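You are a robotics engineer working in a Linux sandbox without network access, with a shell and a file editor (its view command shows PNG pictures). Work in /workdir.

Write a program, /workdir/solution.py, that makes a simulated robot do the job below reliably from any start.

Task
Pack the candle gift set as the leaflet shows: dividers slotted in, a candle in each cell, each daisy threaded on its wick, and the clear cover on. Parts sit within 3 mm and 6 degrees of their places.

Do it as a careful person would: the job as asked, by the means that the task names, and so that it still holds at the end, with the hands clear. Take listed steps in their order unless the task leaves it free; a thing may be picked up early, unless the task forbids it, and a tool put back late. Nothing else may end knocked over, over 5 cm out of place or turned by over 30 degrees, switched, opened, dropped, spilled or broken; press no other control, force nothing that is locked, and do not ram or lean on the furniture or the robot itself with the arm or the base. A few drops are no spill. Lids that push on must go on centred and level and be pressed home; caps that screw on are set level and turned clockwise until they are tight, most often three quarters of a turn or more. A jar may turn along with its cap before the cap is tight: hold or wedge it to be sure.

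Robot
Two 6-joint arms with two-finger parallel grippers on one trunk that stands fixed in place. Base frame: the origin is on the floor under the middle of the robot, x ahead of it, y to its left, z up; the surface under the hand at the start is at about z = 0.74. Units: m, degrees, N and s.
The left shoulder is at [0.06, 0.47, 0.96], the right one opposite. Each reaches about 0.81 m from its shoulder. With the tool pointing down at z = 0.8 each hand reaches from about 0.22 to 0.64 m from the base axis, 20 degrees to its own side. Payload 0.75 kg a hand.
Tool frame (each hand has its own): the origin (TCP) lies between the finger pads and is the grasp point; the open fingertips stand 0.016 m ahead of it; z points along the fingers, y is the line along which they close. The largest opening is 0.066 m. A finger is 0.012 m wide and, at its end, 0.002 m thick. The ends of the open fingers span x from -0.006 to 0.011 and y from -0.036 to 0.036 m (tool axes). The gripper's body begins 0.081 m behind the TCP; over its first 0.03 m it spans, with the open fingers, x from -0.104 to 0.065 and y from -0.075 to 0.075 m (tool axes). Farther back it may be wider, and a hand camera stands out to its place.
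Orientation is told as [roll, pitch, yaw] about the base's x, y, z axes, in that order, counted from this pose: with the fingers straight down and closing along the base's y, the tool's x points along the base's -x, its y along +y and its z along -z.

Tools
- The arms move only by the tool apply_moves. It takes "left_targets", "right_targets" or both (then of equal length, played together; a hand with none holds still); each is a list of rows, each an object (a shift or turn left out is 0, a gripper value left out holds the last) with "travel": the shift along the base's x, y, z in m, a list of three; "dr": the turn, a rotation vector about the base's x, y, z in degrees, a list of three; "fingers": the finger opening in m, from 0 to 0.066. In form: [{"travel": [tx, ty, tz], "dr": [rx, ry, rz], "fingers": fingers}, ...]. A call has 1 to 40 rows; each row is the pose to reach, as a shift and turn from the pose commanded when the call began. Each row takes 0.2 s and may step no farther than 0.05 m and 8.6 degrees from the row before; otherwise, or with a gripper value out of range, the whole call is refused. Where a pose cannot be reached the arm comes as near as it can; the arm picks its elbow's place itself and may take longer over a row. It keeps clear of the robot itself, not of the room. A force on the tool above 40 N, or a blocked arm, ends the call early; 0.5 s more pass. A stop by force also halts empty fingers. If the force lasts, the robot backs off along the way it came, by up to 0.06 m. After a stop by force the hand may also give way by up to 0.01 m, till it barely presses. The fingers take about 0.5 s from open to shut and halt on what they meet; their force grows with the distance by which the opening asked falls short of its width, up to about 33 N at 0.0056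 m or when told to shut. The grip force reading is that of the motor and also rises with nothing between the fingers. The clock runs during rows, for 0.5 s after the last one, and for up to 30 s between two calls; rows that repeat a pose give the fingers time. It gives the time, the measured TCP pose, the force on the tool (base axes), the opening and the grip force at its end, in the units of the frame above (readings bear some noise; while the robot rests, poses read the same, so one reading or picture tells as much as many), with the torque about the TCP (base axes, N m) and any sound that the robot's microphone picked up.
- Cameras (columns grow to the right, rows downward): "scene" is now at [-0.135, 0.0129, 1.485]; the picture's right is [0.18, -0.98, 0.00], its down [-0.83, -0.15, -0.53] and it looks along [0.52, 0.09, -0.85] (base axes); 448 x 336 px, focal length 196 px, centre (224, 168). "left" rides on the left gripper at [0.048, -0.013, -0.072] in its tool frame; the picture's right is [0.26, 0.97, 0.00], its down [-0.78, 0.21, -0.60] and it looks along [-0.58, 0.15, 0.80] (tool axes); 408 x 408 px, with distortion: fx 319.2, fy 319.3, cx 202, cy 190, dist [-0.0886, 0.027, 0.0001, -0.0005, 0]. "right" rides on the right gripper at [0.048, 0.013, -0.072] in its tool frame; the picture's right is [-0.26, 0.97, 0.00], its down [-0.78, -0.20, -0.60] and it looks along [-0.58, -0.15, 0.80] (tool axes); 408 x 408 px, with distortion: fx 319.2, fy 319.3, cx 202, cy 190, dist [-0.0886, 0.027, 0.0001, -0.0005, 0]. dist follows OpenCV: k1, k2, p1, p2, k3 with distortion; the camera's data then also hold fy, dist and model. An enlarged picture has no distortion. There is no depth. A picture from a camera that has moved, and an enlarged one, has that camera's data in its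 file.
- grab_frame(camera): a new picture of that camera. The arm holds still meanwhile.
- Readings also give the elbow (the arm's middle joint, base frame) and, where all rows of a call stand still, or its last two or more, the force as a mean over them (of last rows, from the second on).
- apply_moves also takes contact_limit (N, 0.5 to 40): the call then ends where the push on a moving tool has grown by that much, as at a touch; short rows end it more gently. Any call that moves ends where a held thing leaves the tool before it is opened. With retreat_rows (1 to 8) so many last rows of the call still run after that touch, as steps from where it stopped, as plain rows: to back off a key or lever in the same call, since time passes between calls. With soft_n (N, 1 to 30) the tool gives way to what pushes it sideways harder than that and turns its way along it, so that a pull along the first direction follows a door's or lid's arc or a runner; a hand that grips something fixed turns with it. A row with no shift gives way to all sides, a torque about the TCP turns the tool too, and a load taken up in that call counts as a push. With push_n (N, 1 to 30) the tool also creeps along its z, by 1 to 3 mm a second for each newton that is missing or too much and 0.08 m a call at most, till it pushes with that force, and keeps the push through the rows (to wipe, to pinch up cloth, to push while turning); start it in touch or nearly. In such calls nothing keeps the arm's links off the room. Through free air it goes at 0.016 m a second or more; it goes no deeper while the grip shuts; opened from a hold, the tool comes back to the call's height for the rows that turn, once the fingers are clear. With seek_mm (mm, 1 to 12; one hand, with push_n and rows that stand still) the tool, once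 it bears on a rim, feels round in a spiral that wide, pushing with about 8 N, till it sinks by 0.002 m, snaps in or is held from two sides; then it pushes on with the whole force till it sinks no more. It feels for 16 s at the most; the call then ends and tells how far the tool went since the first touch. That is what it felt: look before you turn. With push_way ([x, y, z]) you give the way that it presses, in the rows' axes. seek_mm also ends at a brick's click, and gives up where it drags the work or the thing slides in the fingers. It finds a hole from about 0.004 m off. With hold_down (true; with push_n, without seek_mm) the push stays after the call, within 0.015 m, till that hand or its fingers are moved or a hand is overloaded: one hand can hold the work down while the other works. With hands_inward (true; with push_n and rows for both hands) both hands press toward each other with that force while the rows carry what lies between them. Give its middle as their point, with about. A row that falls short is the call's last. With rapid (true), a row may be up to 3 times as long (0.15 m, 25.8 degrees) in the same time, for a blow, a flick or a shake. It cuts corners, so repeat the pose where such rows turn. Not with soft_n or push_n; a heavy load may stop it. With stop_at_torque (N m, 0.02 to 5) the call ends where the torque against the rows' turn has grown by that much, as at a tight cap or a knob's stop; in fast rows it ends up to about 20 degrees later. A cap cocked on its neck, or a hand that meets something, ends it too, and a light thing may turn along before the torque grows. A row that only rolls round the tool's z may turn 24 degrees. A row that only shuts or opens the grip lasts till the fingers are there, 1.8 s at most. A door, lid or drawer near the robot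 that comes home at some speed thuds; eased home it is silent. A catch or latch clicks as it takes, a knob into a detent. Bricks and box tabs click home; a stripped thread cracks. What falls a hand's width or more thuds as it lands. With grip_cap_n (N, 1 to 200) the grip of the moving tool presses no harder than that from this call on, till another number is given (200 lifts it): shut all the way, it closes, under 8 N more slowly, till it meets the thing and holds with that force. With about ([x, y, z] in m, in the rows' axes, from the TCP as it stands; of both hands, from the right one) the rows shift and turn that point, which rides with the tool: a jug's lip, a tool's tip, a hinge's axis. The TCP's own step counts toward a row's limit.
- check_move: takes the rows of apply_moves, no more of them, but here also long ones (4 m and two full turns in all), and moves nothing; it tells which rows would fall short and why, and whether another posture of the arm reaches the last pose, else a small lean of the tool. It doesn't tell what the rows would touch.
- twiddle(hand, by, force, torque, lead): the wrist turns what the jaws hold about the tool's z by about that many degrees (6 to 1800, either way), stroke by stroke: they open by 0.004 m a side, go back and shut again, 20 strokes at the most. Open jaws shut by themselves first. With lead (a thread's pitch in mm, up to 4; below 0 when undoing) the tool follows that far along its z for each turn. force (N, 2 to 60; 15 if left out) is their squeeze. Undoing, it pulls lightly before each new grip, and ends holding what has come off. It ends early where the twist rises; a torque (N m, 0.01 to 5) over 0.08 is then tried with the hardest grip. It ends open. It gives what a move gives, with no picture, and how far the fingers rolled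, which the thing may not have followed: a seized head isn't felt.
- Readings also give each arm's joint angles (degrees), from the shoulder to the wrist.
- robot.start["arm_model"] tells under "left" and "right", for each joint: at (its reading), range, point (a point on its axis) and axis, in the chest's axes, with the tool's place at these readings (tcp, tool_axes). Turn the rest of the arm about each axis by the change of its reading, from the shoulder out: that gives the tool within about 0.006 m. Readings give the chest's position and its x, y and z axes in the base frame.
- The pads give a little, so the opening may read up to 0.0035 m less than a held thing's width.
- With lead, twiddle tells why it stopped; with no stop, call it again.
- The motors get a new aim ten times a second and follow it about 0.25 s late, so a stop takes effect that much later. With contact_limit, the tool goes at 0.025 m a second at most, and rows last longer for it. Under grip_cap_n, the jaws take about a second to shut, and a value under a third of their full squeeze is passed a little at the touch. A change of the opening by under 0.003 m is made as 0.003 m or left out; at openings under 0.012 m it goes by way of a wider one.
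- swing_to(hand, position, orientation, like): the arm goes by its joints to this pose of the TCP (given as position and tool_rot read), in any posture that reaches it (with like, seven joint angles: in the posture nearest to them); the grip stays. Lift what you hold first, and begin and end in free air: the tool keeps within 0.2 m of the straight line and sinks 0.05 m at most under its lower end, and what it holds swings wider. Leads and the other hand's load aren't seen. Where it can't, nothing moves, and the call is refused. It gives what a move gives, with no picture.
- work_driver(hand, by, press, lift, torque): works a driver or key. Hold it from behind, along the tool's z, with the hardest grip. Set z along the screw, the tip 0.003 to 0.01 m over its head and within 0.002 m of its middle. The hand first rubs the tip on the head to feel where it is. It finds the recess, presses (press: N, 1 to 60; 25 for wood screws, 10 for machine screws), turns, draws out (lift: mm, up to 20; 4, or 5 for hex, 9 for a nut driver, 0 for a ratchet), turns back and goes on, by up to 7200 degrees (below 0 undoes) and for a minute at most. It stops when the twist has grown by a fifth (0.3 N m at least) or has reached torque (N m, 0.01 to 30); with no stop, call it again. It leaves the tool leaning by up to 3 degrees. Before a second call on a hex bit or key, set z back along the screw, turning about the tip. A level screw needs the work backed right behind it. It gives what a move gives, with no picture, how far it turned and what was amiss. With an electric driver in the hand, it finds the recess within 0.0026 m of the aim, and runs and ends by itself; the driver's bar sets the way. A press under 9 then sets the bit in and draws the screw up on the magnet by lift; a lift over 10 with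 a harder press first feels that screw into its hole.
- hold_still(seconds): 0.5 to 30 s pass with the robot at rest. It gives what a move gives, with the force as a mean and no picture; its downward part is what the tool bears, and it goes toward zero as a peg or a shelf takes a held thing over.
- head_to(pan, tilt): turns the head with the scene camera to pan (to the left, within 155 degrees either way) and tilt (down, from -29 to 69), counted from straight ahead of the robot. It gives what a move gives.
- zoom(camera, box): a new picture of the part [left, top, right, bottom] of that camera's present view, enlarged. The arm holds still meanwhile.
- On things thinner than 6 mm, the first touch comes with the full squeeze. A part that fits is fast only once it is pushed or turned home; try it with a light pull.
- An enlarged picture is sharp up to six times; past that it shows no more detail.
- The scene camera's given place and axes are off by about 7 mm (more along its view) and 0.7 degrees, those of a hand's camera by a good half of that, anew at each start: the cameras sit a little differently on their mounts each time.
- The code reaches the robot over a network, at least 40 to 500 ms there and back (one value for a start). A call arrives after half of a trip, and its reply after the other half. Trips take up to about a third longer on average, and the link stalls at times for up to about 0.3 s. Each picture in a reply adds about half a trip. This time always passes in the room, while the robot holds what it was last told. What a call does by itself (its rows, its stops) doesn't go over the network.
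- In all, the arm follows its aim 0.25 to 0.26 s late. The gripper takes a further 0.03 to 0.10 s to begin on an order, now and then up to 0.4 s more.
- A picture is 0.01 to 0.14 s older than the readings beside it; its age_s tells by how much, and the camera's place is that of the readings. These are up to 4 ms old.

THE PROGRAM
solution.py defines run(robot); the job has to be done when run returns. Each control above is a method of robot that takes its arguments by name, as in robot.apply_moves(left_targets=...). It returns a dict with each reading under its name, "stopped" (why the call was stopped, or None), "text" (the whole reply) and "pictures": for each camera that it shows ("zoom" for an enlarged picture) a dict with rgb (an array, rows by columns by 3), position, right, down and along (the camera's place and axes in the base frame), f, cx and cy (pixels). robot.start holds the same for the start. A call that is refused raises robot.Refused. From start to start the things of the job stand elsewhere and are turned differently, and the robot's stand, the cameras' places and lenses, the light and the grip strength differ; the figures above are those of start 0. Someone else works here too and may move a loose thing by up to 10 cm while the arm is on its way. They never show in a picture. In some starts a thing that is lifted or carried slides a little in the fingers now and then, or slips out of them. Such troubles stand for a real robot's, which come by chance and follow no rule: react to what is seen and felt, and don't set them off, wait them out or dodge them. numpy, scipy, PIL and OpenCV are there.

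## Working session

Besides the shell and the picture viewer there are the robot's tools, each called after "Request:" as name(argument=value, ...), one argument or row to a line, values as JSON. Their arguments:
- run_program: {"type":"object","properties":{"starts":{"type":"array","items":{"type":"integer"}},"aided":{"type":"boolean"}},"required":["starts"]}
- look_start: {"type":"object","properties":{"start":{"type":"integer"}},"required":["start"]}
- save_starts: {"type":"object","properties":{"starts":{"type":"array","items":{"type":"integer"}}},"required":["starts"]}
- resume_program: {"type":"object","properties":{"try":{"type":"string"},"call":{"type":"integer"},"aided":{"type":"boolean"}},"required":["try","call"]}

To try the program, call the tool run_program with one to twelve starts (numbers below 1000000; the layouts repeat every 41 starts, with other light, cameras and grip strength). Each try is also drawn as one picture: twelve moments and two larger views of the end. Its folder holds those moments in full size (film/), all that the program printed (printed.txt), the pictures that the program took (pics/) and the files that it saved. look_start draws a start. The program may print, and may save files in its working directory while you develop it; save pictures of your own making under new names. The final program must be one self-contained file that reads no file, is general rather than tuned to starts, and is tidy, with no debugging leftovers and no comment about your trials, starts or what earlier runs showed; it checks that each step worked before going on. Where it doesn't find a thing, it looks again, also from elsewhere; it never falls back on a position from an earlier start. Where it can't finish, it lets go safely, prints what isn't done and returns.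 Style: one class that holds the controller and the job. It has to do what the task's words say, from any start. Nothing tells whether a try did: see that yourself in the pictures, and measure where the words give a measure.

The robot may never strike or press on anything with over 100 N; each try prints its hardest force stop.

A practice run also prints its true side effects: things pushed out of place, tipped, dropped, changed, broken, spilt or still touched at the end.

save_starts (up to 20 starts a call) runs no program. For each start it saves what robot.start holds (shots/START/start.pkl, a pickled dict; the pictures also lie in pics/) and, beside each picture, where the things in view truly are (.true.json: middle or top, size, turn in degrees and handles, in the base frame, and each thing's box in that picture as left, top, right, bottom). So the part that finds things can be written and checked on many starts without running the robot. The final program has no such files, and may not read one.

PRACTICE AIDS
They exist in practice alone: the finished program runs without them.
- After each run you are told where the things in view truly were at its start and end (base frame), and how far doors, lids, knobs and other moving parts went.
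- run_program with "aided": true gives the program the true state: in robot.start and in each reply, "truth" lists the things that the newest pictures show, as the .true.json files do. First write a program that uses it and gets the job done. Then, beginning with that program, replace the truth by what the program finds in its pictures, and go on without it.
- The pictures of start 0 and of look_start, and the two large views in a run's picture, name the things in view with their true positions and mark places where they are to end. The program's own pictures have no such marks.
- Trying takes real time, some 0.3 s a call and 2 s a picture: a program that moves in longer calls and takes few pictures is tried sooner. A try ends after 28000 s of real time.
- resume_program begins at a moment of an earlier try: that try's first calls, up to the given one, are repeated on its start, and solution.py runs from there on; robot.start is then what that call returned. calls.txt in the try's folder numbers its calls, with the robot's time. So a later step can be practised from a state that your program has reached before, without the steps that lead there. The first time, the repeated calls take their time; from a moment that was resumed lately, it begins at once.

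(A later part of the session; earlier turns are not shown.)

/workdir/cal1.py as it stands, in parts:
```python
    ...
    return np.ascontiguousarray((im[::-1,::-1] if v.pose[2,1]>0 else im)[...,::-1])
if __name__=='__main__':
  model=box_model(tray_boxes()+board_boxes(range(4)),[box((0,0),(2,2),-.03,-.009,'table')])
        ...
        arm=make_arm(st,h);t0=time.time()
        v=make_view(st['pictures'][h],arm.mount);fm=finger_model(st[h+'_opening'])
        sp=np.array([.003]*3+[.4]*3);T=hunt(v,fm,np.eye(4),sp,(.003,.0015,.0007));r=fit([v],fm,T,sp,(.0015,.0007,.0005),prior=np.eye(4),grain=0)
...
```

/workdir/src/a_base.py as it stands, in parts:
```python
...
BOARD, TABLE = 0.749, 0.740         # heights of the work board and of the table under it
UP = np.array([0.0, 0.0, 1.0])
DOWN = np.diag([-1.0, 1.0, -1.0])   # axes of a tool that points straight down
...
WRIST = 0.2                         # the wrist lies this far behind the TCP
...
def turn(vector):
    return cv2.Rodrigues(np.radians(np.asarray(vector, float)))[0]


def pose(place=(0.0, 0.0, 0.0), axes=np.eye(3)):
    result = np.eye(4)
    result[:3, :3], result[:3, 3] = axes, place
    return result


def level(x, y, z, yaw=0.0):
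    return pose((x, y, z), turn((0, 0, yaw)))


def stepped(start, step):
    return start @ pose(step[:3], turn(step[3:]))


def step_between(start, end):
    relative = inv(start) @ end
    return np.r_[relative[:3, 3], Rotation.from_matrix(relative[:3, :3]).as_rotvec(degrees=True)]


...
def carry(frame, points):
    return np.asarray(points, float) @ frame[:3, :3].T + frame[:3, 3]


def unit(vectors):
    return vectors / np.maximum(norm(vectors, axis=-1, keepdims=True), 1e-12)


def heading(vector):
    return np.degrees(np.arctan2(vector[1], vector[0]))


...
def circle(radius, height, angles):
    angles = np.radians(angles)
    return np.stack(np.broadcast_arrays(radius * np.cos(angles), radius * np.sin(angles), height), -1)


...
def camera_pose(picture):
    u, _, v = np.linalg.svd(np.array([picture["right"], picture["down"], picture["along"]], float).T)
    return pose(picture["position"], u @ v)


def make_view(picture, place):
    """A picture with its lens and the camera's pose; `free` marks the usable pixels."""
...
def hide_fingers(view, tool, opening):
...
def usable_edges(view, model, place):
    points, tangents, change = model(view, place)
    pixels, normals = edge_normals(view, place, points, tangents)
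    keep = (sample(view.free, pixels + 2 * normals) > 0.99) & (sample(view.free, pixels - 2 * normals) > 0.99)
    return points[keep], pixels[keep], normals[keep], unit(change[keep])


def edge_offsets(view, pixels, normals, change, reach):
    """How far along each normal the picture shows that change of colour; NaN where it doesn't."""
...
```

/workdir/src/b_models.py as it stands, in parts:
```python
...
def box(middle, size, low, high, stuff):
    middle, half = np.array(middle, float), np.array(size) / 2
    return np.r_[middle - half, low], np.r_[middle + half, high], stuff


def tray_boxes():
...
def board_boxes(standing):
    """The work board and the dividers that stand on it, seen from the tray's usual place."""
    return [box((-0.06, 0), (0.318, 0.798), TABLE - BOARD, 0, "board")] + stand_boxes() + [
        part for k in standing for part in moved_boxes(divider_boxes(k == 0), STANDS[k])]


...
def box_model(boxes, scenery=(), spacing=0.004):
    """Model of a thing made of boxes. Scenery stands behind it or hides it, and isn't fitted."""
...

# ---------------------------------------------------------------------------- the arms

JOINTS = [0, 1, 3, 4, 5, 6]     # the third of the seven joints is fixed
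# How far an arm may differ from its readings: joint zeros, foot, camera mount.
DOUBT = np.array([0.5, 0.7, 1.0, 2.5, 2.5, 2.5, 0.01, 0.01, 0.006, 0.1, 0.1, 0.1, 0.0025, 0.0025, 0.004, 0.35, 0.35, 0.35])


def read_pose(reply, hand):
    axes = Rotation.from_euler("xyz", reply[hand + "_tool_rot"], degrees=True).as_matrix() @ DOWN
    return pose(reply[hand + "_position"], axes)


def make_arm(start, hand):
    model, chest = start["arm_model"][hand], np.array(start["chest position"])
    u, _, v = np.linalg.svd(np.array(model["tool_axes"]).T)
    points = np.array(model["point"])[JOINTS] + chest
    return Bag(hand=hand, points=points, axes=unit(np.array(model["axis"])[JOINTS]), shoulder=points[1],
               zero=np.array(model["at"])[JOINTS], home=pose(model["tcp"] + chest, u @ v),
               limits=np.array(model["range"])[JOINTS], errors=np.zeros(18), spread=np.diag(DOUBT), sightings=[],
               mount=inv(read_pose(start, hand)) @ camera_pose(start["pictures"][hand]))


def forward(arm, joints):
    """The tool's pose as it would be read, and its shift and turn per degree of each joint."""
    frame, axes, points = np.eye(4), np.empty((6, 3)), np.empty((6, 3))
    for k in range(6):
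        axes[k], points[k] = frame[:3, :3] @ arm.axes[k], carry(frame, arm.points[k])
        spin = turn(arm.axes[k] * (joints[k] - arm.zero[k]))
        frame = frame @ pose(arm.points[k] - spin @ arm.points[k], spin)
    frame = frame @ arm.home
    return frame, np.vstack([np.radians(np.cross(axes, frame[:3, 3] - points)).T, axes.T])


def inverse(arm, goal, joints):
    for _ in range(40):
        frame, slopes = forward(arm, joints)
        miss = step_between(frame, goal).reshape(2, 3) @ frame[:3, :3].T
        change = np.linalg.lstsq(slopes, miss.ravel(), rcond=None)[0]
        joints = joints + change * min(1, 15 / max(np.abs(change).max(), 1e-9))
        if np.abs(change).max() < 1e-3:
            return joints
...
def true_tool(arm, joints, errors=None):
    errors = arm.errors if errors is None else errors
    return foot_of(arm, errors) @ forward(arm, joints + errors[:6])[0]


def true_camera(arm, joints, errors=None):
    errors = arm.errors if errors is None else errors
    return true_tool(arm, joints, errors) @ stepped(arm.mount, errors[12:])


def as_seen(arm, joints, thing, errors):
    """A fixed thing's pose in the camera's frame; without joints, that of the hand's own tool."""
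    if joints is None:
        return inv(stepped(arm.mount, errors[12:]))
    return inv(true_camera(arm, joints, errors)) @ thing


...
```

View /workdir/tmp/a.png

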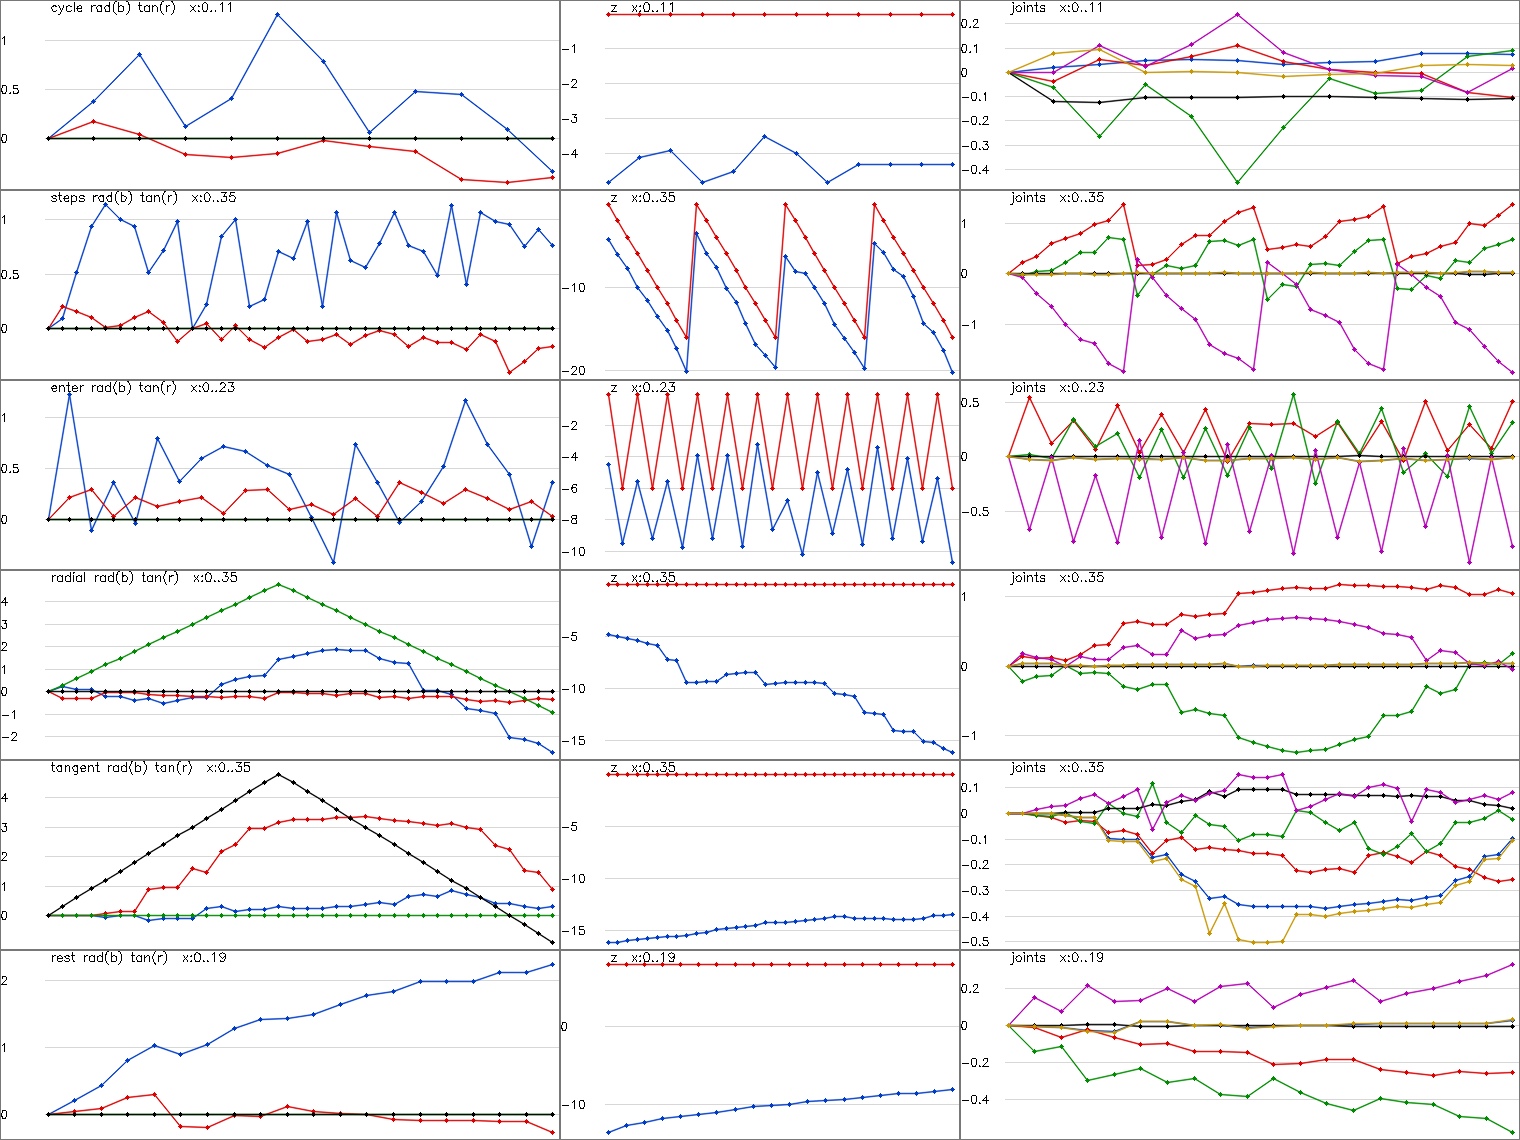

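```bash
cd /workdir && cat > an17.py <<'EOF'
import pickle
from scipy.optimize import least_squares
from scipy.linalg import sqrtm
exec(open('src/a_base.py').read()+open('src/b_models.py').read())
np.set_printoptions(precision=2,suppress=True,linewidth=200)
slack=np.diag(np.square([0.00015]*3+[0.04]*3))
for run in('008_start3','008_start10'):
    a=pickle.load(open(f'tmp/arm_{run}_left.pk','rb'));S=a.sightings
    W=[]
    for s in S:
        w=s.sharpness@inv(np.eye(6)+slack@s.sharpness);W.append(np.linalg.cholesky((w+w.T)/2).T)
    Q=np.array([s.joints for s in S[1:]]);L=[]
    for q in Q:
        T,J=forward(a,q);L.append(np.degrees(J[2]+np.radians(np.cross(J[3:].T,-.1*T[:3,2]))[:,2]))
    L=np.array(L)
    if run=='008_start3':print(Q.min(0),Q.max(0))
    def go(name,F,sig):
        def res(x):
            r=[W[0]@step_between(S[0].seen,as_seen(a,None,None,x[:18]))]
            for k,s in enumerate(S[1:]): r.append(W[k+1]@step_between(s.seen,as_seen(a,s.joints+F(k,x[18:]),s.thing,x[:18])))
            return np.r_[np.concatenate(r),x/np.r_[DOUBT,sig]]
        o=least_squares(res,np.r_[a.errors,np.zeros(len(sig))],x_scale=np.r_[DOUBT,sig]);r=o.fun
        E=np.array([step_between(s.seen,as_seen(a,s.joints+F(k,o.x[18:]),s.thing,o.x[:18])) for k,s in enumerate(S[1:])])*[1e3,1e3,1e3,1,1,1]
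        print(run,name,'cost %.0f finger %.0f'%(r@r,r[:6]@r[:6]),'rms',np.sqrt((E**2).mean(0)),'extra',o.x[18:],'\n     ',o.x[:18]*np.r_[[1]*6,[1e3]*3,[1]*3,[1e3]*3,[1]*3])
    go('plain',lambda k,e:0,[])
    go('flex',lambda k,e:np.r_[0,e*L[k,1:5],0],[3,3,10,10])
    go('gain',lambda k,e:e*np.radians(Q[k]-Q.mean(0)),[1]*6)
    go('both',lambda k,e:e[4:]*np.radians(Q[k]-Q.mean(0))+np.r_[0,e[:4]*L[k,1:5],0],[3,3,10,10]+[1]*6)
    D=np.sign(np.diff(Q,axis=0,prepend=Q[:1]));go('lash',lambda k,e:e*D[k],[.2]*6)
    go('loadlash',lambda k,e:np.r_[0,0,0,e*np.tanh(L[k,3:5]/.005),0],[.3]*2)
EOF
python3 an17.py
```

```text
[ 21.63  -0.31  42.16 -13.04  26.19 -99.01] [ 56.71  49.85 134.89  19.83  95.7  102.9 ]
008_start3 plain cost 502 finger 32 rms [0.18 0.24 0.36 0.07 0.16 0.05] extra [] 
      [ 0.36 -0.48 -0.16 -1.23  2.1   0.72  5.65 -1.19 -0.57  0.22  0.44 -0.01  2.67  0.57 -3.04  0.04 -0.24 -0.39]
008_start3 flex cost 488 finger 31 rms [0.18 0.23 0.35 0.07 0.16 0.05] extra [-0.   -0.2  -3.44 -0.41] 
      [ 0.36 -0.36 -0.21 -1.23  2.09  0.72  5.64 -1.2  -0.41  0.14  0.35 -0.01  2.66  0.48 -2.93  0.05 -0.23 -0.39]
008_start3 gain cost 442 finger 19 rms [0.2  0.2  0.35 0.07 0.15 0.05] extra [ 0.31  0.22  0.08 -0.22  0.03  0.04] 
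      [ 0.35 -0.51  0.   -1.23  2.23  0.7   6.24 -1.78 -1.88  0.06  0.24 -0.01  2.65  0.58 -2.7   0.05 -0.24 -0.39]
008_start3 both cost 428 finger 21 rms [0.21 0.2  0.34 0.07 0.15 0.05] extra [-0.43  0.07 -3.51 -3.01  0.28  0.16  0.17 -0.02  0.24  0.03] 
      [ 0.33 -0.6  -0.06 -1.23  2.21  0.69  5.9  -1.7  -1.6   0.03  0.2  -0.01  2.67  0.54 -2.6   0.07 -0.24 -0.39]
008_start3 lash cost 476 finger 30 rms [0.17 0.23 0.35 0.07 0.16 0.05] extra [ 0.01 -0.01 -0.01 -0.01 -0.01  0.01] 
      [ 0.33 -0.39 -0.16 -1.23  2.11  0.68  5.45 -1.37 -0.54  0.16  0.38 -0.01  2.68  0.56 -2.97  0.04 -0.23 -0.39]
008_start3 loadlash cost 490 finger 31 rms [0.18 0.23 0.36 0.07 0.16 0.05] extra [-0.03 -0.  ] 
      [ 0.36 -0.37 -0.15 -1.23  2.1   0.72  5.68 -1.18 -0.5   0.15  0.36 -0.01  2.67  0.53 -2.99  0.04 -0.24 -0.39]
008_start10 plain cost 566 finger 121 rms [0.23 0.24 0.28 0.09 0.16 0.06] extra [] 
      [-0.33 -0.33  0.13  1.03 -1.93  0.02 -6.19  1.02  0.31  0.16  0.06  0.01 -1.12 -2.79 -9.4   0.27  0.29  0.03]
008_start10 flex cost 561 finger 123 rms [0.23 0.23 0.28 0.09 0.16 0.05] extra [ 0.17 -0.56 -1.31  0.6 ] 
      [-0.34 -0.17 -0.01  1.02 -1.97  0.02 -6.21  0.97  0.54  0.11  0.02  0.01 -1.11 -2.8  -9.4   0.27  0.29  0.03]
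008_start10 gain cost 528 finger 108 rms [0.24 0.23 0.28 0.09 0.15 0.05] extra [ 0.26  0.09 -0.   -0.13  0.02  0.02] 
      [-0.36 -0.42  0.33  1.02 -1.84  0.   -5.72  0.24 -1.02  0.03 -0.08  0.01 -1.11 -2.76 -9.24  0.28  0.29  0.03]
008_start10 both cost 527 finger 107 rms [0.24 0.23 0.28 0.09 0.15 0.05] extra [-0.13 -0.13  1.18 -0.66  0.25  0.09  0.04 -0.22  0.08  0.01] 
      [-0.36 -0.45  0.25  1.02 -1.84  0.   -5.84  0.3  -0.94  0.02 -0.08  0.01 -1.11 -2.76 -9.21  0.28  0.29  0.02]
008_start10 lash cost 543 finger 120 rms [0.21 0.21 0.28 0.09 0.16 0.05] extra [ 0.01 -0.02 -0.04  0.01 -0.02  0.  ] 
      [-0.34 -0.37  0.23  1.02 -1.98  0.02 -6.08  0.84  0.47  0.15  0.06  0.01 -1.15 -2.84 -9.32  0.28  0.29  0.02]
008_start10 loadlash cost 559 finger 123 rms [0.23 0.24 0.28 0.09 0.15 0.06] extra [-0.02  0.02] 
      [-0.33 -0.32  0.16  1.03 -1.93  0.03 -6.06  0.94  0.18  0.14  0.04  0.01 -1.1  -2.76 -9.46  0.27  0.29  0.03]
```

```bash
cd /workdir && cat > an18.py <<'EOF'
exec(open('cal1.py').read().split("if __name__")[0])
model=box_model(tray_boxes()+board_boxes(range(4)),[box((0,0),(2,2),-.03,-.009,'table')])
run='008_start3';arm=pickle.load(open(f'tmp/arm_{run}_left.pk','rb'));F=level(.513,.13,BOARD);ims=[]
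for k in (8,9):
    d=pickle.load(open(f'runs/{run}/{k:03d}_left.pkl','rb'));q=arm.sightings[k+1].joints
    v=make_view(d['pictures']['left'],true_camera(arm,q));hide_fingers(v,true_tool(arm,q),.066)
    p,px,n,ch=usable_edges(v,model,F);off=edge_offsets(v,px,n,ch,2);sc=2.2
    im=cv2.resize(v.rgb,None,fx=sc,fy=sc,interpolation=cv2.INTER_CUBIC)
    for a,o,m in zip(px,off,n):
        a=(a+.5)*sc-.5;b=a+m*np.nan_to_num(o)*sc*5
        cv2.line(im,tuple((a*16).astype(int)),tuple((b*16).astype(int)),(0,255,0),1,cv2.LINE_AA,4);cv2.circle(im,tuple((a*16).astype(int)),12,(0,0,255) if np.isfinite(o) else (255,0,0),-1,cv2.LINE_AA,4)
    ims.append(im[::-1,::-1,::-1])
cv2.imwrite('tmp/a.png',np.hstack(ims))
EOF
python3 an18.py
```

```text
(no output)
```

View /workdir/tmp/a.png

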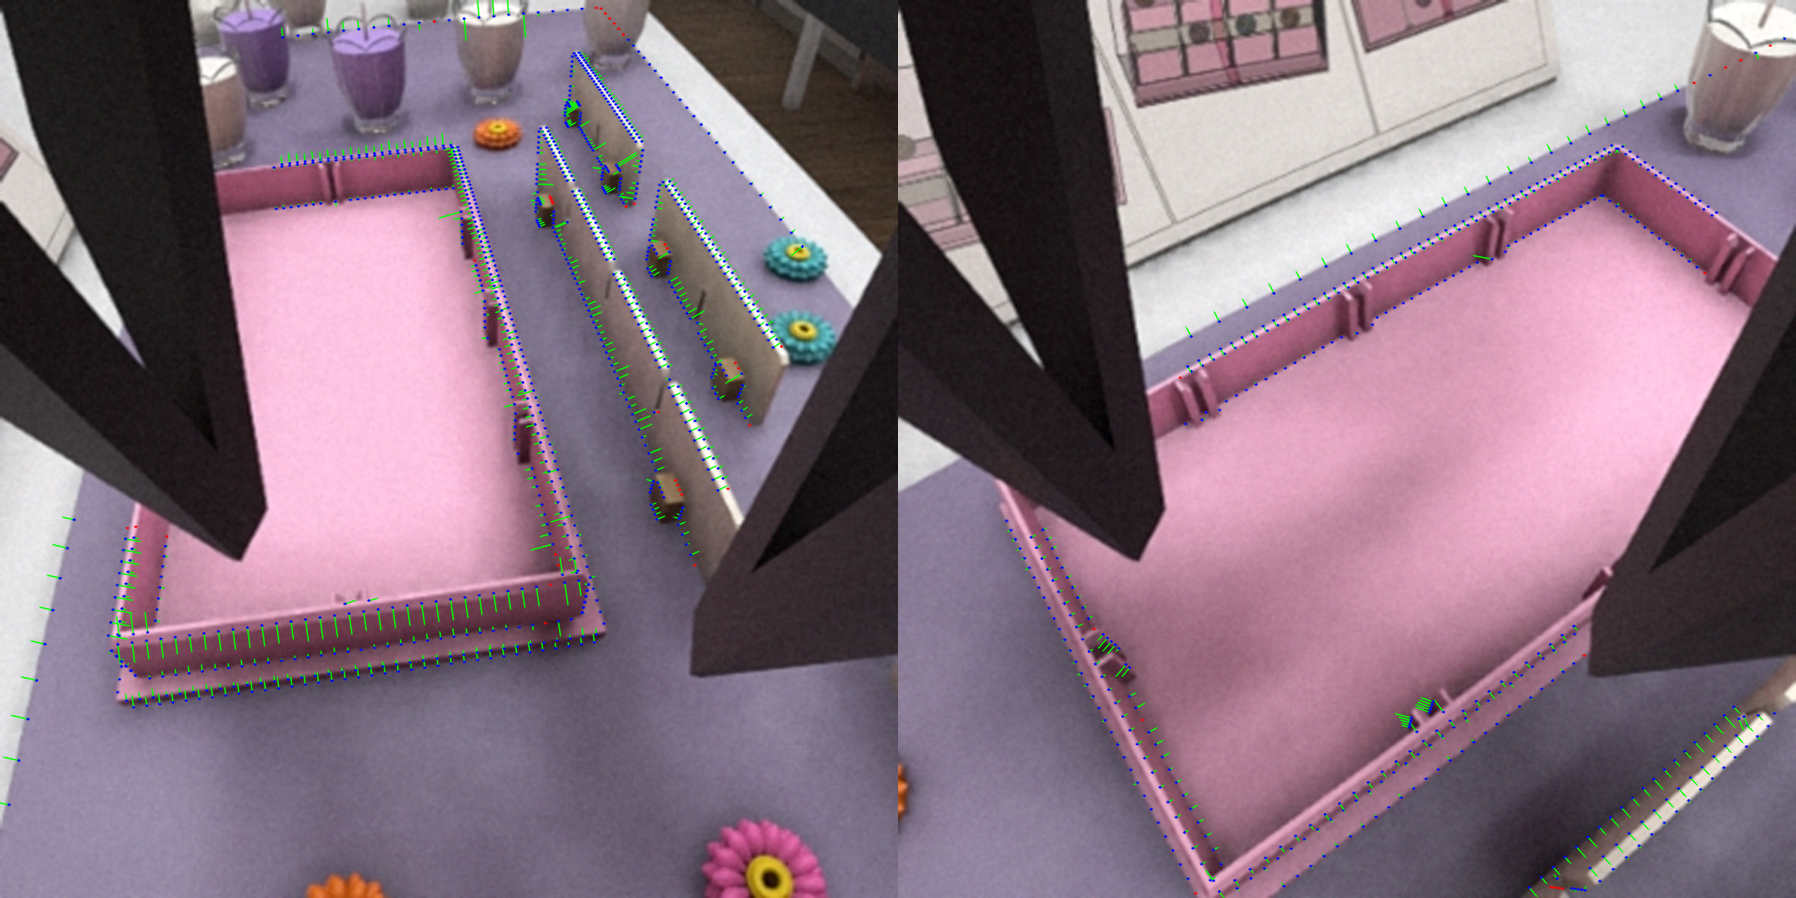

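```bash
cd /workdir && python3 - <<'EOF'
import re
s=open('src/b_models.py').read()
i=s.index('# ---------------------------------------------------------------------------- the arms')
open('src/b_models.py','w').write(s[:i].rstrip()+'\n')
open('src/c_arms.py','w').write('''

# ---------------------------------------------------------------------------- the arms

JOINTS = [0, 1, 3, 4, 5, 6]     # the third of the seven joints is fixed
REACH = 0.594                   # the farthest that the wrist goes from the shoulder
# How far an arm may differ from its readings: joint zeros, a step of its foot, a step of its tool.
DOUBT = np.array([0.5, 0.7, 1.0, 2.5, 2.5, 2.5, 0.015, 0.015, 0.006, 0.1, 0.1, 1.0] + [0.001] * 3 + [0.2] * 3)


def read_pose(reply, hand):
    axes = Rotation.from_euler("xyz", reply[hand + "_tool_rot"], degrees=True).as_matrix() @ DOWN
    return pose(reply[hand + "_position"], axes)


def make_arm(start, hand):
    model, chest = start["arm_model"][hand], np.array(start["chest position"])
    u, _, v = np.linalg.svd(np.array(model["tool_axes"]).T)
    points, picture = np.array(model["point"])[JOINTS] + chest, start["pictures"][hand]
    mount = inv(read_pose(start, hand)) @ camera_pose(picture)
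    return Bag(hand=hand, points=points, axes=unit(np.array(model["axis"])[JOINTS]), shoulder=points[1],
               zero=np.array(model["at"])[JOINTS], home=pose(model["tcp"] + chest, u @ v),
               limits=np.array(model["range"])[JOINTS], errors=np.zeros(18), spread=np.diag(DOUBT),
               stated_mount=mount, mount=mount, lens=make_view(picture, mount),
               command=read_pose(start, hand), ways=np.zeros(6), load=0.0)


def forward(arm, joints):
    """The tool's pose as it would be read, and its shift and turn per degree of each joint."""
    frame, axes, points = np.eye(4), np.empty((6, 3)), np.empty((6, 3))
    for k in range(6):
        axes[k], points[k] = frame[:3, :3] @ arm.axes[k], carry(frame, arm.points[k])
        spin = turn(arm.axes[k] * (joints[k] - arm.zero[k]))
        frame = frame @ pose(arm.points[k] - spin @ arm.points[k], spin)
    frame = frame @ arm.home
    return frame, np.vstack([np.radians(np.cross(axes, frame[:3, 3] - points)).T, axes.T])


def inverse(arm, goal, joints):
    for _ in range(40):
        frame, slopes = forward(arm, joints)
        miss = step_between(frame, goal).reshape(2, 3) @ frame[:3, :3].T
        change = np.linalg.lstsq(slopes, miss.ravel(), rcond=None)[0]
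        joints = joints + change * min(1, 15 / max(np.abs(change).max(), 1e-9))
        if np.abs(change).max() < 1e-3:
            return joints
    return None


def foot_of(arm, errors):
    shoulder = pose(arm.shoulder)
    return stepped(shoulder, errors[6:12]) @ inv(shoulder)


def true_tool(arm, joints, errors=None):
    errors = arm.errors if errors is None else errors
    return stepped(foot_of(arm, errors) @ forward(arm, joints + errors[:6])[0], errors[12:])


def wrist_of(arm, tool):
    """The wrist's place from the shoulder, and the tool's roll out of the arm's plane."""
    wrist = tool[:3, 3] - WRIST * tool[:3, 2] - arm.shoulder - arm.errors[6:9]
    across = np.cross(UP, wrist)
    return wrist, np.degrees(np.arctan2(-across @ tool[:3, 0], across @ tool[:3, 1]))


def joints_for(arm, tool, near=None):
    """The joint readings at which the tool truly has this pose; None if there are none."""
    if near is None:
        wrist, roll = wrist_of(arm, tool)
        near = np.array([arm.axes[0, 2] * heading(wrist), 20, 80, 0, 60, -roll * arm.axes[5] @ arm.home[:3, 2]])
    goal = inv(foot_of(arm, arm.errors)) @ tool @ inv(stepped(np.eye(4), arm.errors[12:]))
    joints = inverse(arm, goal, near + arm.errors[:6])
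    return None if joints is None else joints - arm.errors[:6]


def motor_lead(arm, joints, ways):
    """How far the motors must be told beyond a posture, against weight and against friction."""
    tool, slopes = forward(arm, joints)
    levers = np.degrees(slopes[2])
    wrist_lever = norm((tool[:3, 3] - WRIST * tool[:3, 2] - arm.shoulder)[:2])
    sag = np.array([0, 0.36 - 2.6 * wrist_lever, -0.47, 2.6 * levers[3], 0.9 * levers[4], 0])
    sag += arm.load * levers * (0, 0.5, 0.8, 2, 2, 0)
    return sag + ways * (0.13, 0.2 - 0.52 * sag[1], 0.38, 0, 0, 0)


def seen_slopes(arm, joints, thing):
    """A fixed thing's pose in the hand camera's frame, and how it changes with the arm's errors."""
    seen = [inv(true_tool(arm, joints, arm.errors + probe) @ arm.mount) @ thing
            for probe in np.vstack([np.zeros(18), np.diag(DOUBT * 1e-3)])]
    return seen[0], np.stack([step_between(seen[0], other) for other in seen[1:]], 1) / (DOUBT * 1e-3)


def calibrate(arm, sightings, thing):
    """Find the arm's errors that best explain its sightings of a thing at a known place."""
    slack = np.diag(np.square([0.00025] * 3 + [0.1] * 3))
    for lap in range(4):
        normal, pull = np.diag(DOUBT ** -2), arm.errors / DOUBT ** 2
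        for sighting in sightings:
            seen, slopes = seen_slopes(arm, sighting.joints, thing)
            miss = step_between(sighting.seen, seen)
            weight = sighting.sharpness @ inv(np.eye(6) + slack @ sighting.sharpness)
            sighting.strain = miss @ weight @ miss
            weight = weight / (1 + (lap > 1) * sighting.strain / 25)
            normal, pull = normal + slopes.T @ weight @ slopes, pull + slopes.T @ weight @ miss
        arm.errors = arm.errors - np.linalg.solve(normal, pull)
    arm.spread = np.linalg.cholesky(inv(normal))
''')
EOF
cat > an19.py <<'EOF'
exec(open('an11.py').read().split('rows=[]')[0].replace("open('src/b_models.py').read()","open('src/b_models.py').read()+open('src/c_arms.py').read()"))
X=np.c_[-Lw[:,1],np.ones(len(Lw))];c=np.linalg.lstsq(X,C[:,1],rcond=None)[0];print(c,(C[:,1]-X@c).std(),Lw[:,1].min(),Lw[:,1].max())
EOF
python3 an19.py
```

```text
[-2.401  0.066] 0.09446524600036449 -0.5351299789876585 -0.19826020852663126
```

```bash
cd /workdir; ls; ls src runs; cat src/a_base.py
```

```text
an1.py
an10.py
an11.py
an12.py
an13.py
an14.py
an15.py
an16.py
an17.py
an18.py
an19.py
an2.py
an3.py
an4.py
an5.py
an6.py
an7.py
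an8.py
an9.py
cal1.py
fing.py
kin.py
lib0.py
mont.py
pics
pk.py
plot.py
runs
shots
solution.py
src
start0
t14.py
t15.py
t16.py
t17.py
t18.py
tmp
vis.py
runs:
002_start1
003_start0
004_start0
005_start1
005_start10
005_start11
005_start12
005_start2
005_start3
005_start4
005_start5
005_start6
005_start7
005_start8
005_start9
006_start3
007_start3
008_start10
008_start3
009_start4
010_start4
011_start4
011_start5
012_start4
013_start4
014_start4
015_start0
016_start1
016_start6
017_start4
018_start4

src:
a_base.py
b_models.py
c_arms.py
"""Pack the candle gift set: dividers, candles, daisies and the clear cover.

Lengths are in metres, angles in degrees, and poses are 4 x 4 matrices. A "step" is a
shift and a rotation vector, six numbers in the axes of the pose that it is applied to.
"""
from functools import lru_cache
from itertools import product
from types import SimpleNamespace as Bag

import cv2
import numpy as np
from numpy.linalg import inv, norm
from scipy.spatial.transform import Rotation

BOARD, TABLE = 0.749, 0.740         # heights of the work board and of the table under it
UP = np.array([0.0, 0.0, 1.0])
DOWN = np.diag([-1.0, 1.0, -1.0])   # axes of a tool that points straight down
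TIP = 0.016                         # the fingertips stand this far ahead of the TCP
WRIST = 0.2                         # the wrist lies this far behind the TCP
WIDE = 0.066


# ---------------------------------------------------------------------------- geometry

def turn(vector):
    return cv2.Rodrigues(np.radians(np.asarray(vector, float)))[0]


def pose(place=(0.0, 0.0, 0.0), axes=np.eye(3)):
    result = np.eye(4)
    result[:3, :3], result[:3, 3] = axes, place
    return result


def level(x, y, z, yaw=0.0):
    return pose((x, y, z), turn((0, 0, yaw)))


def stepped(start, step):
    return start @ pose(step[:3], turn(step[3:]))


def step_between(start, end):
    relative = inv(start) @ end
    return np.r_[relative[:3, 3], Rotation.from_matrix(relative[:3, :3]).as_rotvec(degrees=True)]


def shifted(start, shift):
    return pose(start[:3, 3] + shift, start[:3, :3])


def carry(frame, points):
    return np.asarray(points, float) @ frame[:3, :3].T + frame[:3, 3]


def unit(vectors):
    return vectors / np.maximum(norm(vectors, axis=-1, keepdims=True), 1e-12)


def heading(vector):
    return np.degrees(np.arctan2(vector[1], vector[0]))


def tilt_of(frame):
    return np.degrees(np.arccos(np.clip(frame[2, 2], -1, 1)))


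def circle(radius, height, angles):
    angles = np.radians(angles)
    return np.stack(np.broadcast_arrays(radius * np.cos(angles), radius * np.sin(angles), height), -1)


def gripper_gap(points, opening):
    """Rough distance from points, given in the tool frame, to the gripper."""
    x, y, back = points[..., 0], np.abs(points[..., 1]), TIP - points[..., 2]
    up = np.clip(back, 0, 0.06)
    finger = np.max([-back, opening / 2 - y, 0.95 * (y - opening / 2 - 0.0015 - 0.4 * up),
                     0.9 * (x - 0.004 - 0.5 * up), 0.9 * (-x - 0.004 - 0.4 * up)], axis=0)
    body = np.max([0.092 - back, y - 0.078, x - 0.04, -x - 0.105], axis=0)
    camera = np.max([0.08 - back, y - 0.03, x - 0.07, -x], axis=0)
    return np.min([finger, body, camera], axis=0)


# ---------------------------------------------------------------------------- pictures

def camera_pose(picture):
    u, _, v = np.linalg.svd(np.array([picture["right"], picture["down"], picture["along"]], float).T)
    return pose(picture["position"], u @ v)


def make_view(picture, place):
    """A picture with its lens and the camera's pose; `free` marks the usable pixels."""
    rgb = np.asarray(picture["rgb"])
    return Bag(rgb=rgb, tone=np.log(cv2.GaussianBlur(rgb.astype(np.float32), (0, 0), 0.6) + 8), pose=place,
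               focal=np.array([picture["f"], picture.get("fy", picture["f"])]),
               centre=np.array([picture["cx"], picture["cy"]]) - 0.5,
               lens=np.array(picture.get("dist", np.zeros(5)), float),
               free=np.ones(rgb.shape[:2], np.float32))


def project(view, points):
    local = (points - view.pose[:3, 3]) @ view.pose[:3, :3]
    xy = local[..., :2] / np.maximum(local[..., 2:], 1e-3)
    if view.lens.any():
        k1, k2, p1, p2, k3 = view.lens
        x, y = xy[..., 0], xy[..., 1]
        r2 = np.minimum(x * x + y * y, 1.5)
        gain = 1 + r2 * (k1 + r2 * (k2 + r2 * k3))
        xy = np.stack([x * gain + 2 * p1 * x * y + p2 * (r2 + 2 * x * x),
                       y * gain + 2 * p2 * x * y + p1 * (r2 + 2 * y * y)], -1)
    return xy * view.focal + view.centre


def rays(view, pixels):
    flat = (np.asarray(pixels, float).reshape(-1, 1, 2) - view.centre) / view.focal
    xy = cv2.undistortPoints(flat, np.eye(3), view.lens).reshape(-1, 2)
    return unit(np.c_[xy, np.ones(len(xy))] @ view.pose[:3, :3].T).reshape(np.shape(pixels)[:-1] + (3,))


def sample(image, pixels):
    """Interpolated values of an image; zero outside it."""
    flat = np.asarray(pixels, np.float32).reshape(-1, 2)
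    count = len(flat)
    flat = np.vstack([flat, np.zeros((1024 - count % 1024, 2), np.float32)]).reshape(-1, 1024, 2)
    values = cv2.remap(image, flat, None, cv2.INTER_LINEAR).reshape((-1,) + image.shape[2:])
    return values[:count].reshape(np.shape(pixels)[:-1] + image.shape[2:])


def pixel_size(view, point):
    return norm(point - view.pose[:3, 3]) / view.focal[0]


def hide_fingers(view, tool, opening):
    height, width = view.free.shape
    grid = np.stack(np.meshgrid(np.arange(1.5, width, 4), np.arange(1.5, height, 4)), -1)
    eye, ways = carry(inv(tool), view.pose[:3, 3]), rays(view, grid) @ tool[:3, :3]
    depths = np.r_[np.arange(-0.058, TIP, 0.003), TIP]
    points = eye + ways[..., None, :] * ((depths - eye[2]) / ways[..., 2:])[..., None]
    free = (gripper_gap(points, opening).min(-1) > 0.0008).astype(np.float32)
    view.free = (cv2.resize(free, (width, height)) > 0.9).astype(np.float32)


# ---------------------------------------------------------------------------- fitting
# A model is a function of a view and a pose. It gives the thing's edges that show in the
# view: points and tangents in the thing's own frame, and the change of colour across each.

def edge_normals(view, place, points, tangents):
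    pixels = project(view, carry(place, points))
    along = project(view, carry(place, points + 1e-4 * tangents)) - pixels
    return pixels, unit(along[:, ::-1] * [-1, 1])


def usable_edges(view, model, place):
    points, tangents, change = model(view, place)
    pixels, normals = edge_normals(view, place, points, tangents)
    keep = (sample(view.free, pixels + 2 * normals) > 0.99) & (sample(view.free, pixels - 2 * normals) > 0.99)
    return points[keep], pixels[keep], normals[keep], unit(change[keep])


def edge_offsets(view, pixels, normals, change, reach):
    """How far along each normal the picture shows that change of colour; NaN where it doesn't."""
    gap = max(1, int(reach / 5))
    along = 0.5 * np.arange(-int(2 * reach) - gap - 1, int(2 * reach) + gap + 2)
    line = pixels[:, None] + along[:, None] * normals[:, None]
    side = 1.5 * (normals[:, ::-1] * [1, -1])[:, None]
    colour = sum(np.exp(sample(view.tone, line + k * side)) for k in (-1, 0, 1))
    profile = np.einsum("nkc,nc->nk", colour / colour.mean(1, keepdims=True), change)
    free = sample(view.free, line + side) * sample(view.free, line - side) > 0.99
    slope = np.where(free[:, 2 * gap:] & free[:, :-2 * gap], profile[:, 2 * gap:] - profile[:, :-2 * gap], np.nan)
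    before, here, after = slope[:, :-2], slope[:, 1:-1], slope[:, 2:]
    along = along[gap + 1:-gap - 1]
    peak = (here >= before) & (here > after) & (here > 0.025)
    merit = np.sqrt(np.where(peak, here, 0)) * np.exp(-(along / reach) ** 2)
    best = np.arange(len(merit)), merit.argmax(1)
    vertex = 0.25 * (before - after)[best] / np.minimum((before - 2 * here + after)[best], -1e-9)
    return np.where(merit[best] > 0, along[best[1]] + vertex, np.nan)


def fit(views, model, start, spread, reaches, prior=None, grain=0.00012):
    """Draw a model onto the edges in the views, searching `reaches` (m) to either side in turn.

    The pose may leave `prior` (or `start`) by steps spread @ u with u of about unit size.
    The result tells the pose, how sharply it is known, and what share of the edges agreed.
    """
    spread = np.diag(spread) if np.ndim(spread) == 1 else spread
    prior = start if prior is None else prior
    u = np.linalg.lstsq(spread, step_between(prior, start), rcond=None)[0]
    probes = np.diag([1e-5] * 3 + [0.01] * 3)
    place = stepped(prior, spread @ u)
    for reach in reaches:
        found, expected = [], 0
        for view in views:
            points, pixels, normals, change = usable_edges(view, model, place)
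            if len(points):
                size = pixel_size(view, carry(place, points.mean(0)))
                width = max(reach / size, 2.0)
                offsets = edge_offsets(view, pixels, normals, change, width)
                seen = np.isfinite(offsets)
                found.append((view, points[seen], (pixels + offsets[:, None] * normals)[seen], normals[seen],
                              max(width / 6, grain / size, 0.3)))
                expected += len(points)
        if sum(len(entry[1]) for entry in found) < 6:
            return Bag(pose=place, sharpness=np.zeros((6, 6)), share=0.0, count=0)

        def misses(trial):
            return np.concatenate([((project(v, carry(trial, p)) - at) * n).sum(1) / noise
                                   for v, p, at, n, noise in found])

        for _ in range(4):
            miss = misses(place)
            slopes = np.stack([(misses(stepped(place, p)) - miss) / p.sum() for p in probes], 1)
            weighted = slopes.T / (1 + miss ** 2)
            sharpness = weighted @ slopes
            u -= np.linalg.solve(spread.T @ sharpness @ spread + np.eye(len(u)), spread.T @ weighted @ miss + u)
            place = stepped(prior, spread @ u)
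    count = int((np.abs(misses(place)) < 2).sum())
    return Bag(pose=place, sharpness=sharpness, share=count / expected, count=count)


def hunt(view, model, start, spread, blurs):
    """Search widely for a model's pose: draw many poses, keep the best, draw again among them."""
    spread = np.diag(spread) if np.ndim(spread) == 1 else spread
    chance = np.random.default_rng(0)
    slopes = [cv2.Sobel(view.tone, cv2.CV_32F, 1 - k, k, scale=0.125) * view.free[..., None] for k in (0, 1)]
    size = pixel_size(view, start[:3, 3])
    draws, place = 1.3 * chance.standard_normal((2500, spread.shape[1])), start
    for blur in blurs:
        points, _, normals, change = usable_edges(view, model, place)
        if len(points) < 6:
            break
        some = chance.permutation(len(points))[:250]
        steps = draws @ spread.T
        turns = Rotation.from_rotvec(steps[:, 3:], degrees=True).as_matrix()
        pixels = project(view, carry(start, points[some] @ turns.transpose(0, 2, 1) + steps[:, None, :3]))
        width = max(blur / size, 0.7)
        slope = sum(np.einsum("mnc,nc->mn", sample(cv2.GaussianBlur(slopes[k], (0, 0), width), pixels),
                              change[some] * normals[some, k, None]) for k in (0, 1))
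        merit = np.tanh(6 * width * slope).sum(1) - 0.5 * (draws ** 2).sum(1)
        best = draws[np.argsort(-merit)[:40]]
        place = stepped(start, spread @ best[0])
        scatter = chance.standard_normal((1000, 40)) @ (best - best.mean(0)) / 40 ** 0.5
        draws = np.vstack([best, best[chance.integers(0, 20, 1000)] + 0.8 * scatter])
    return place
```

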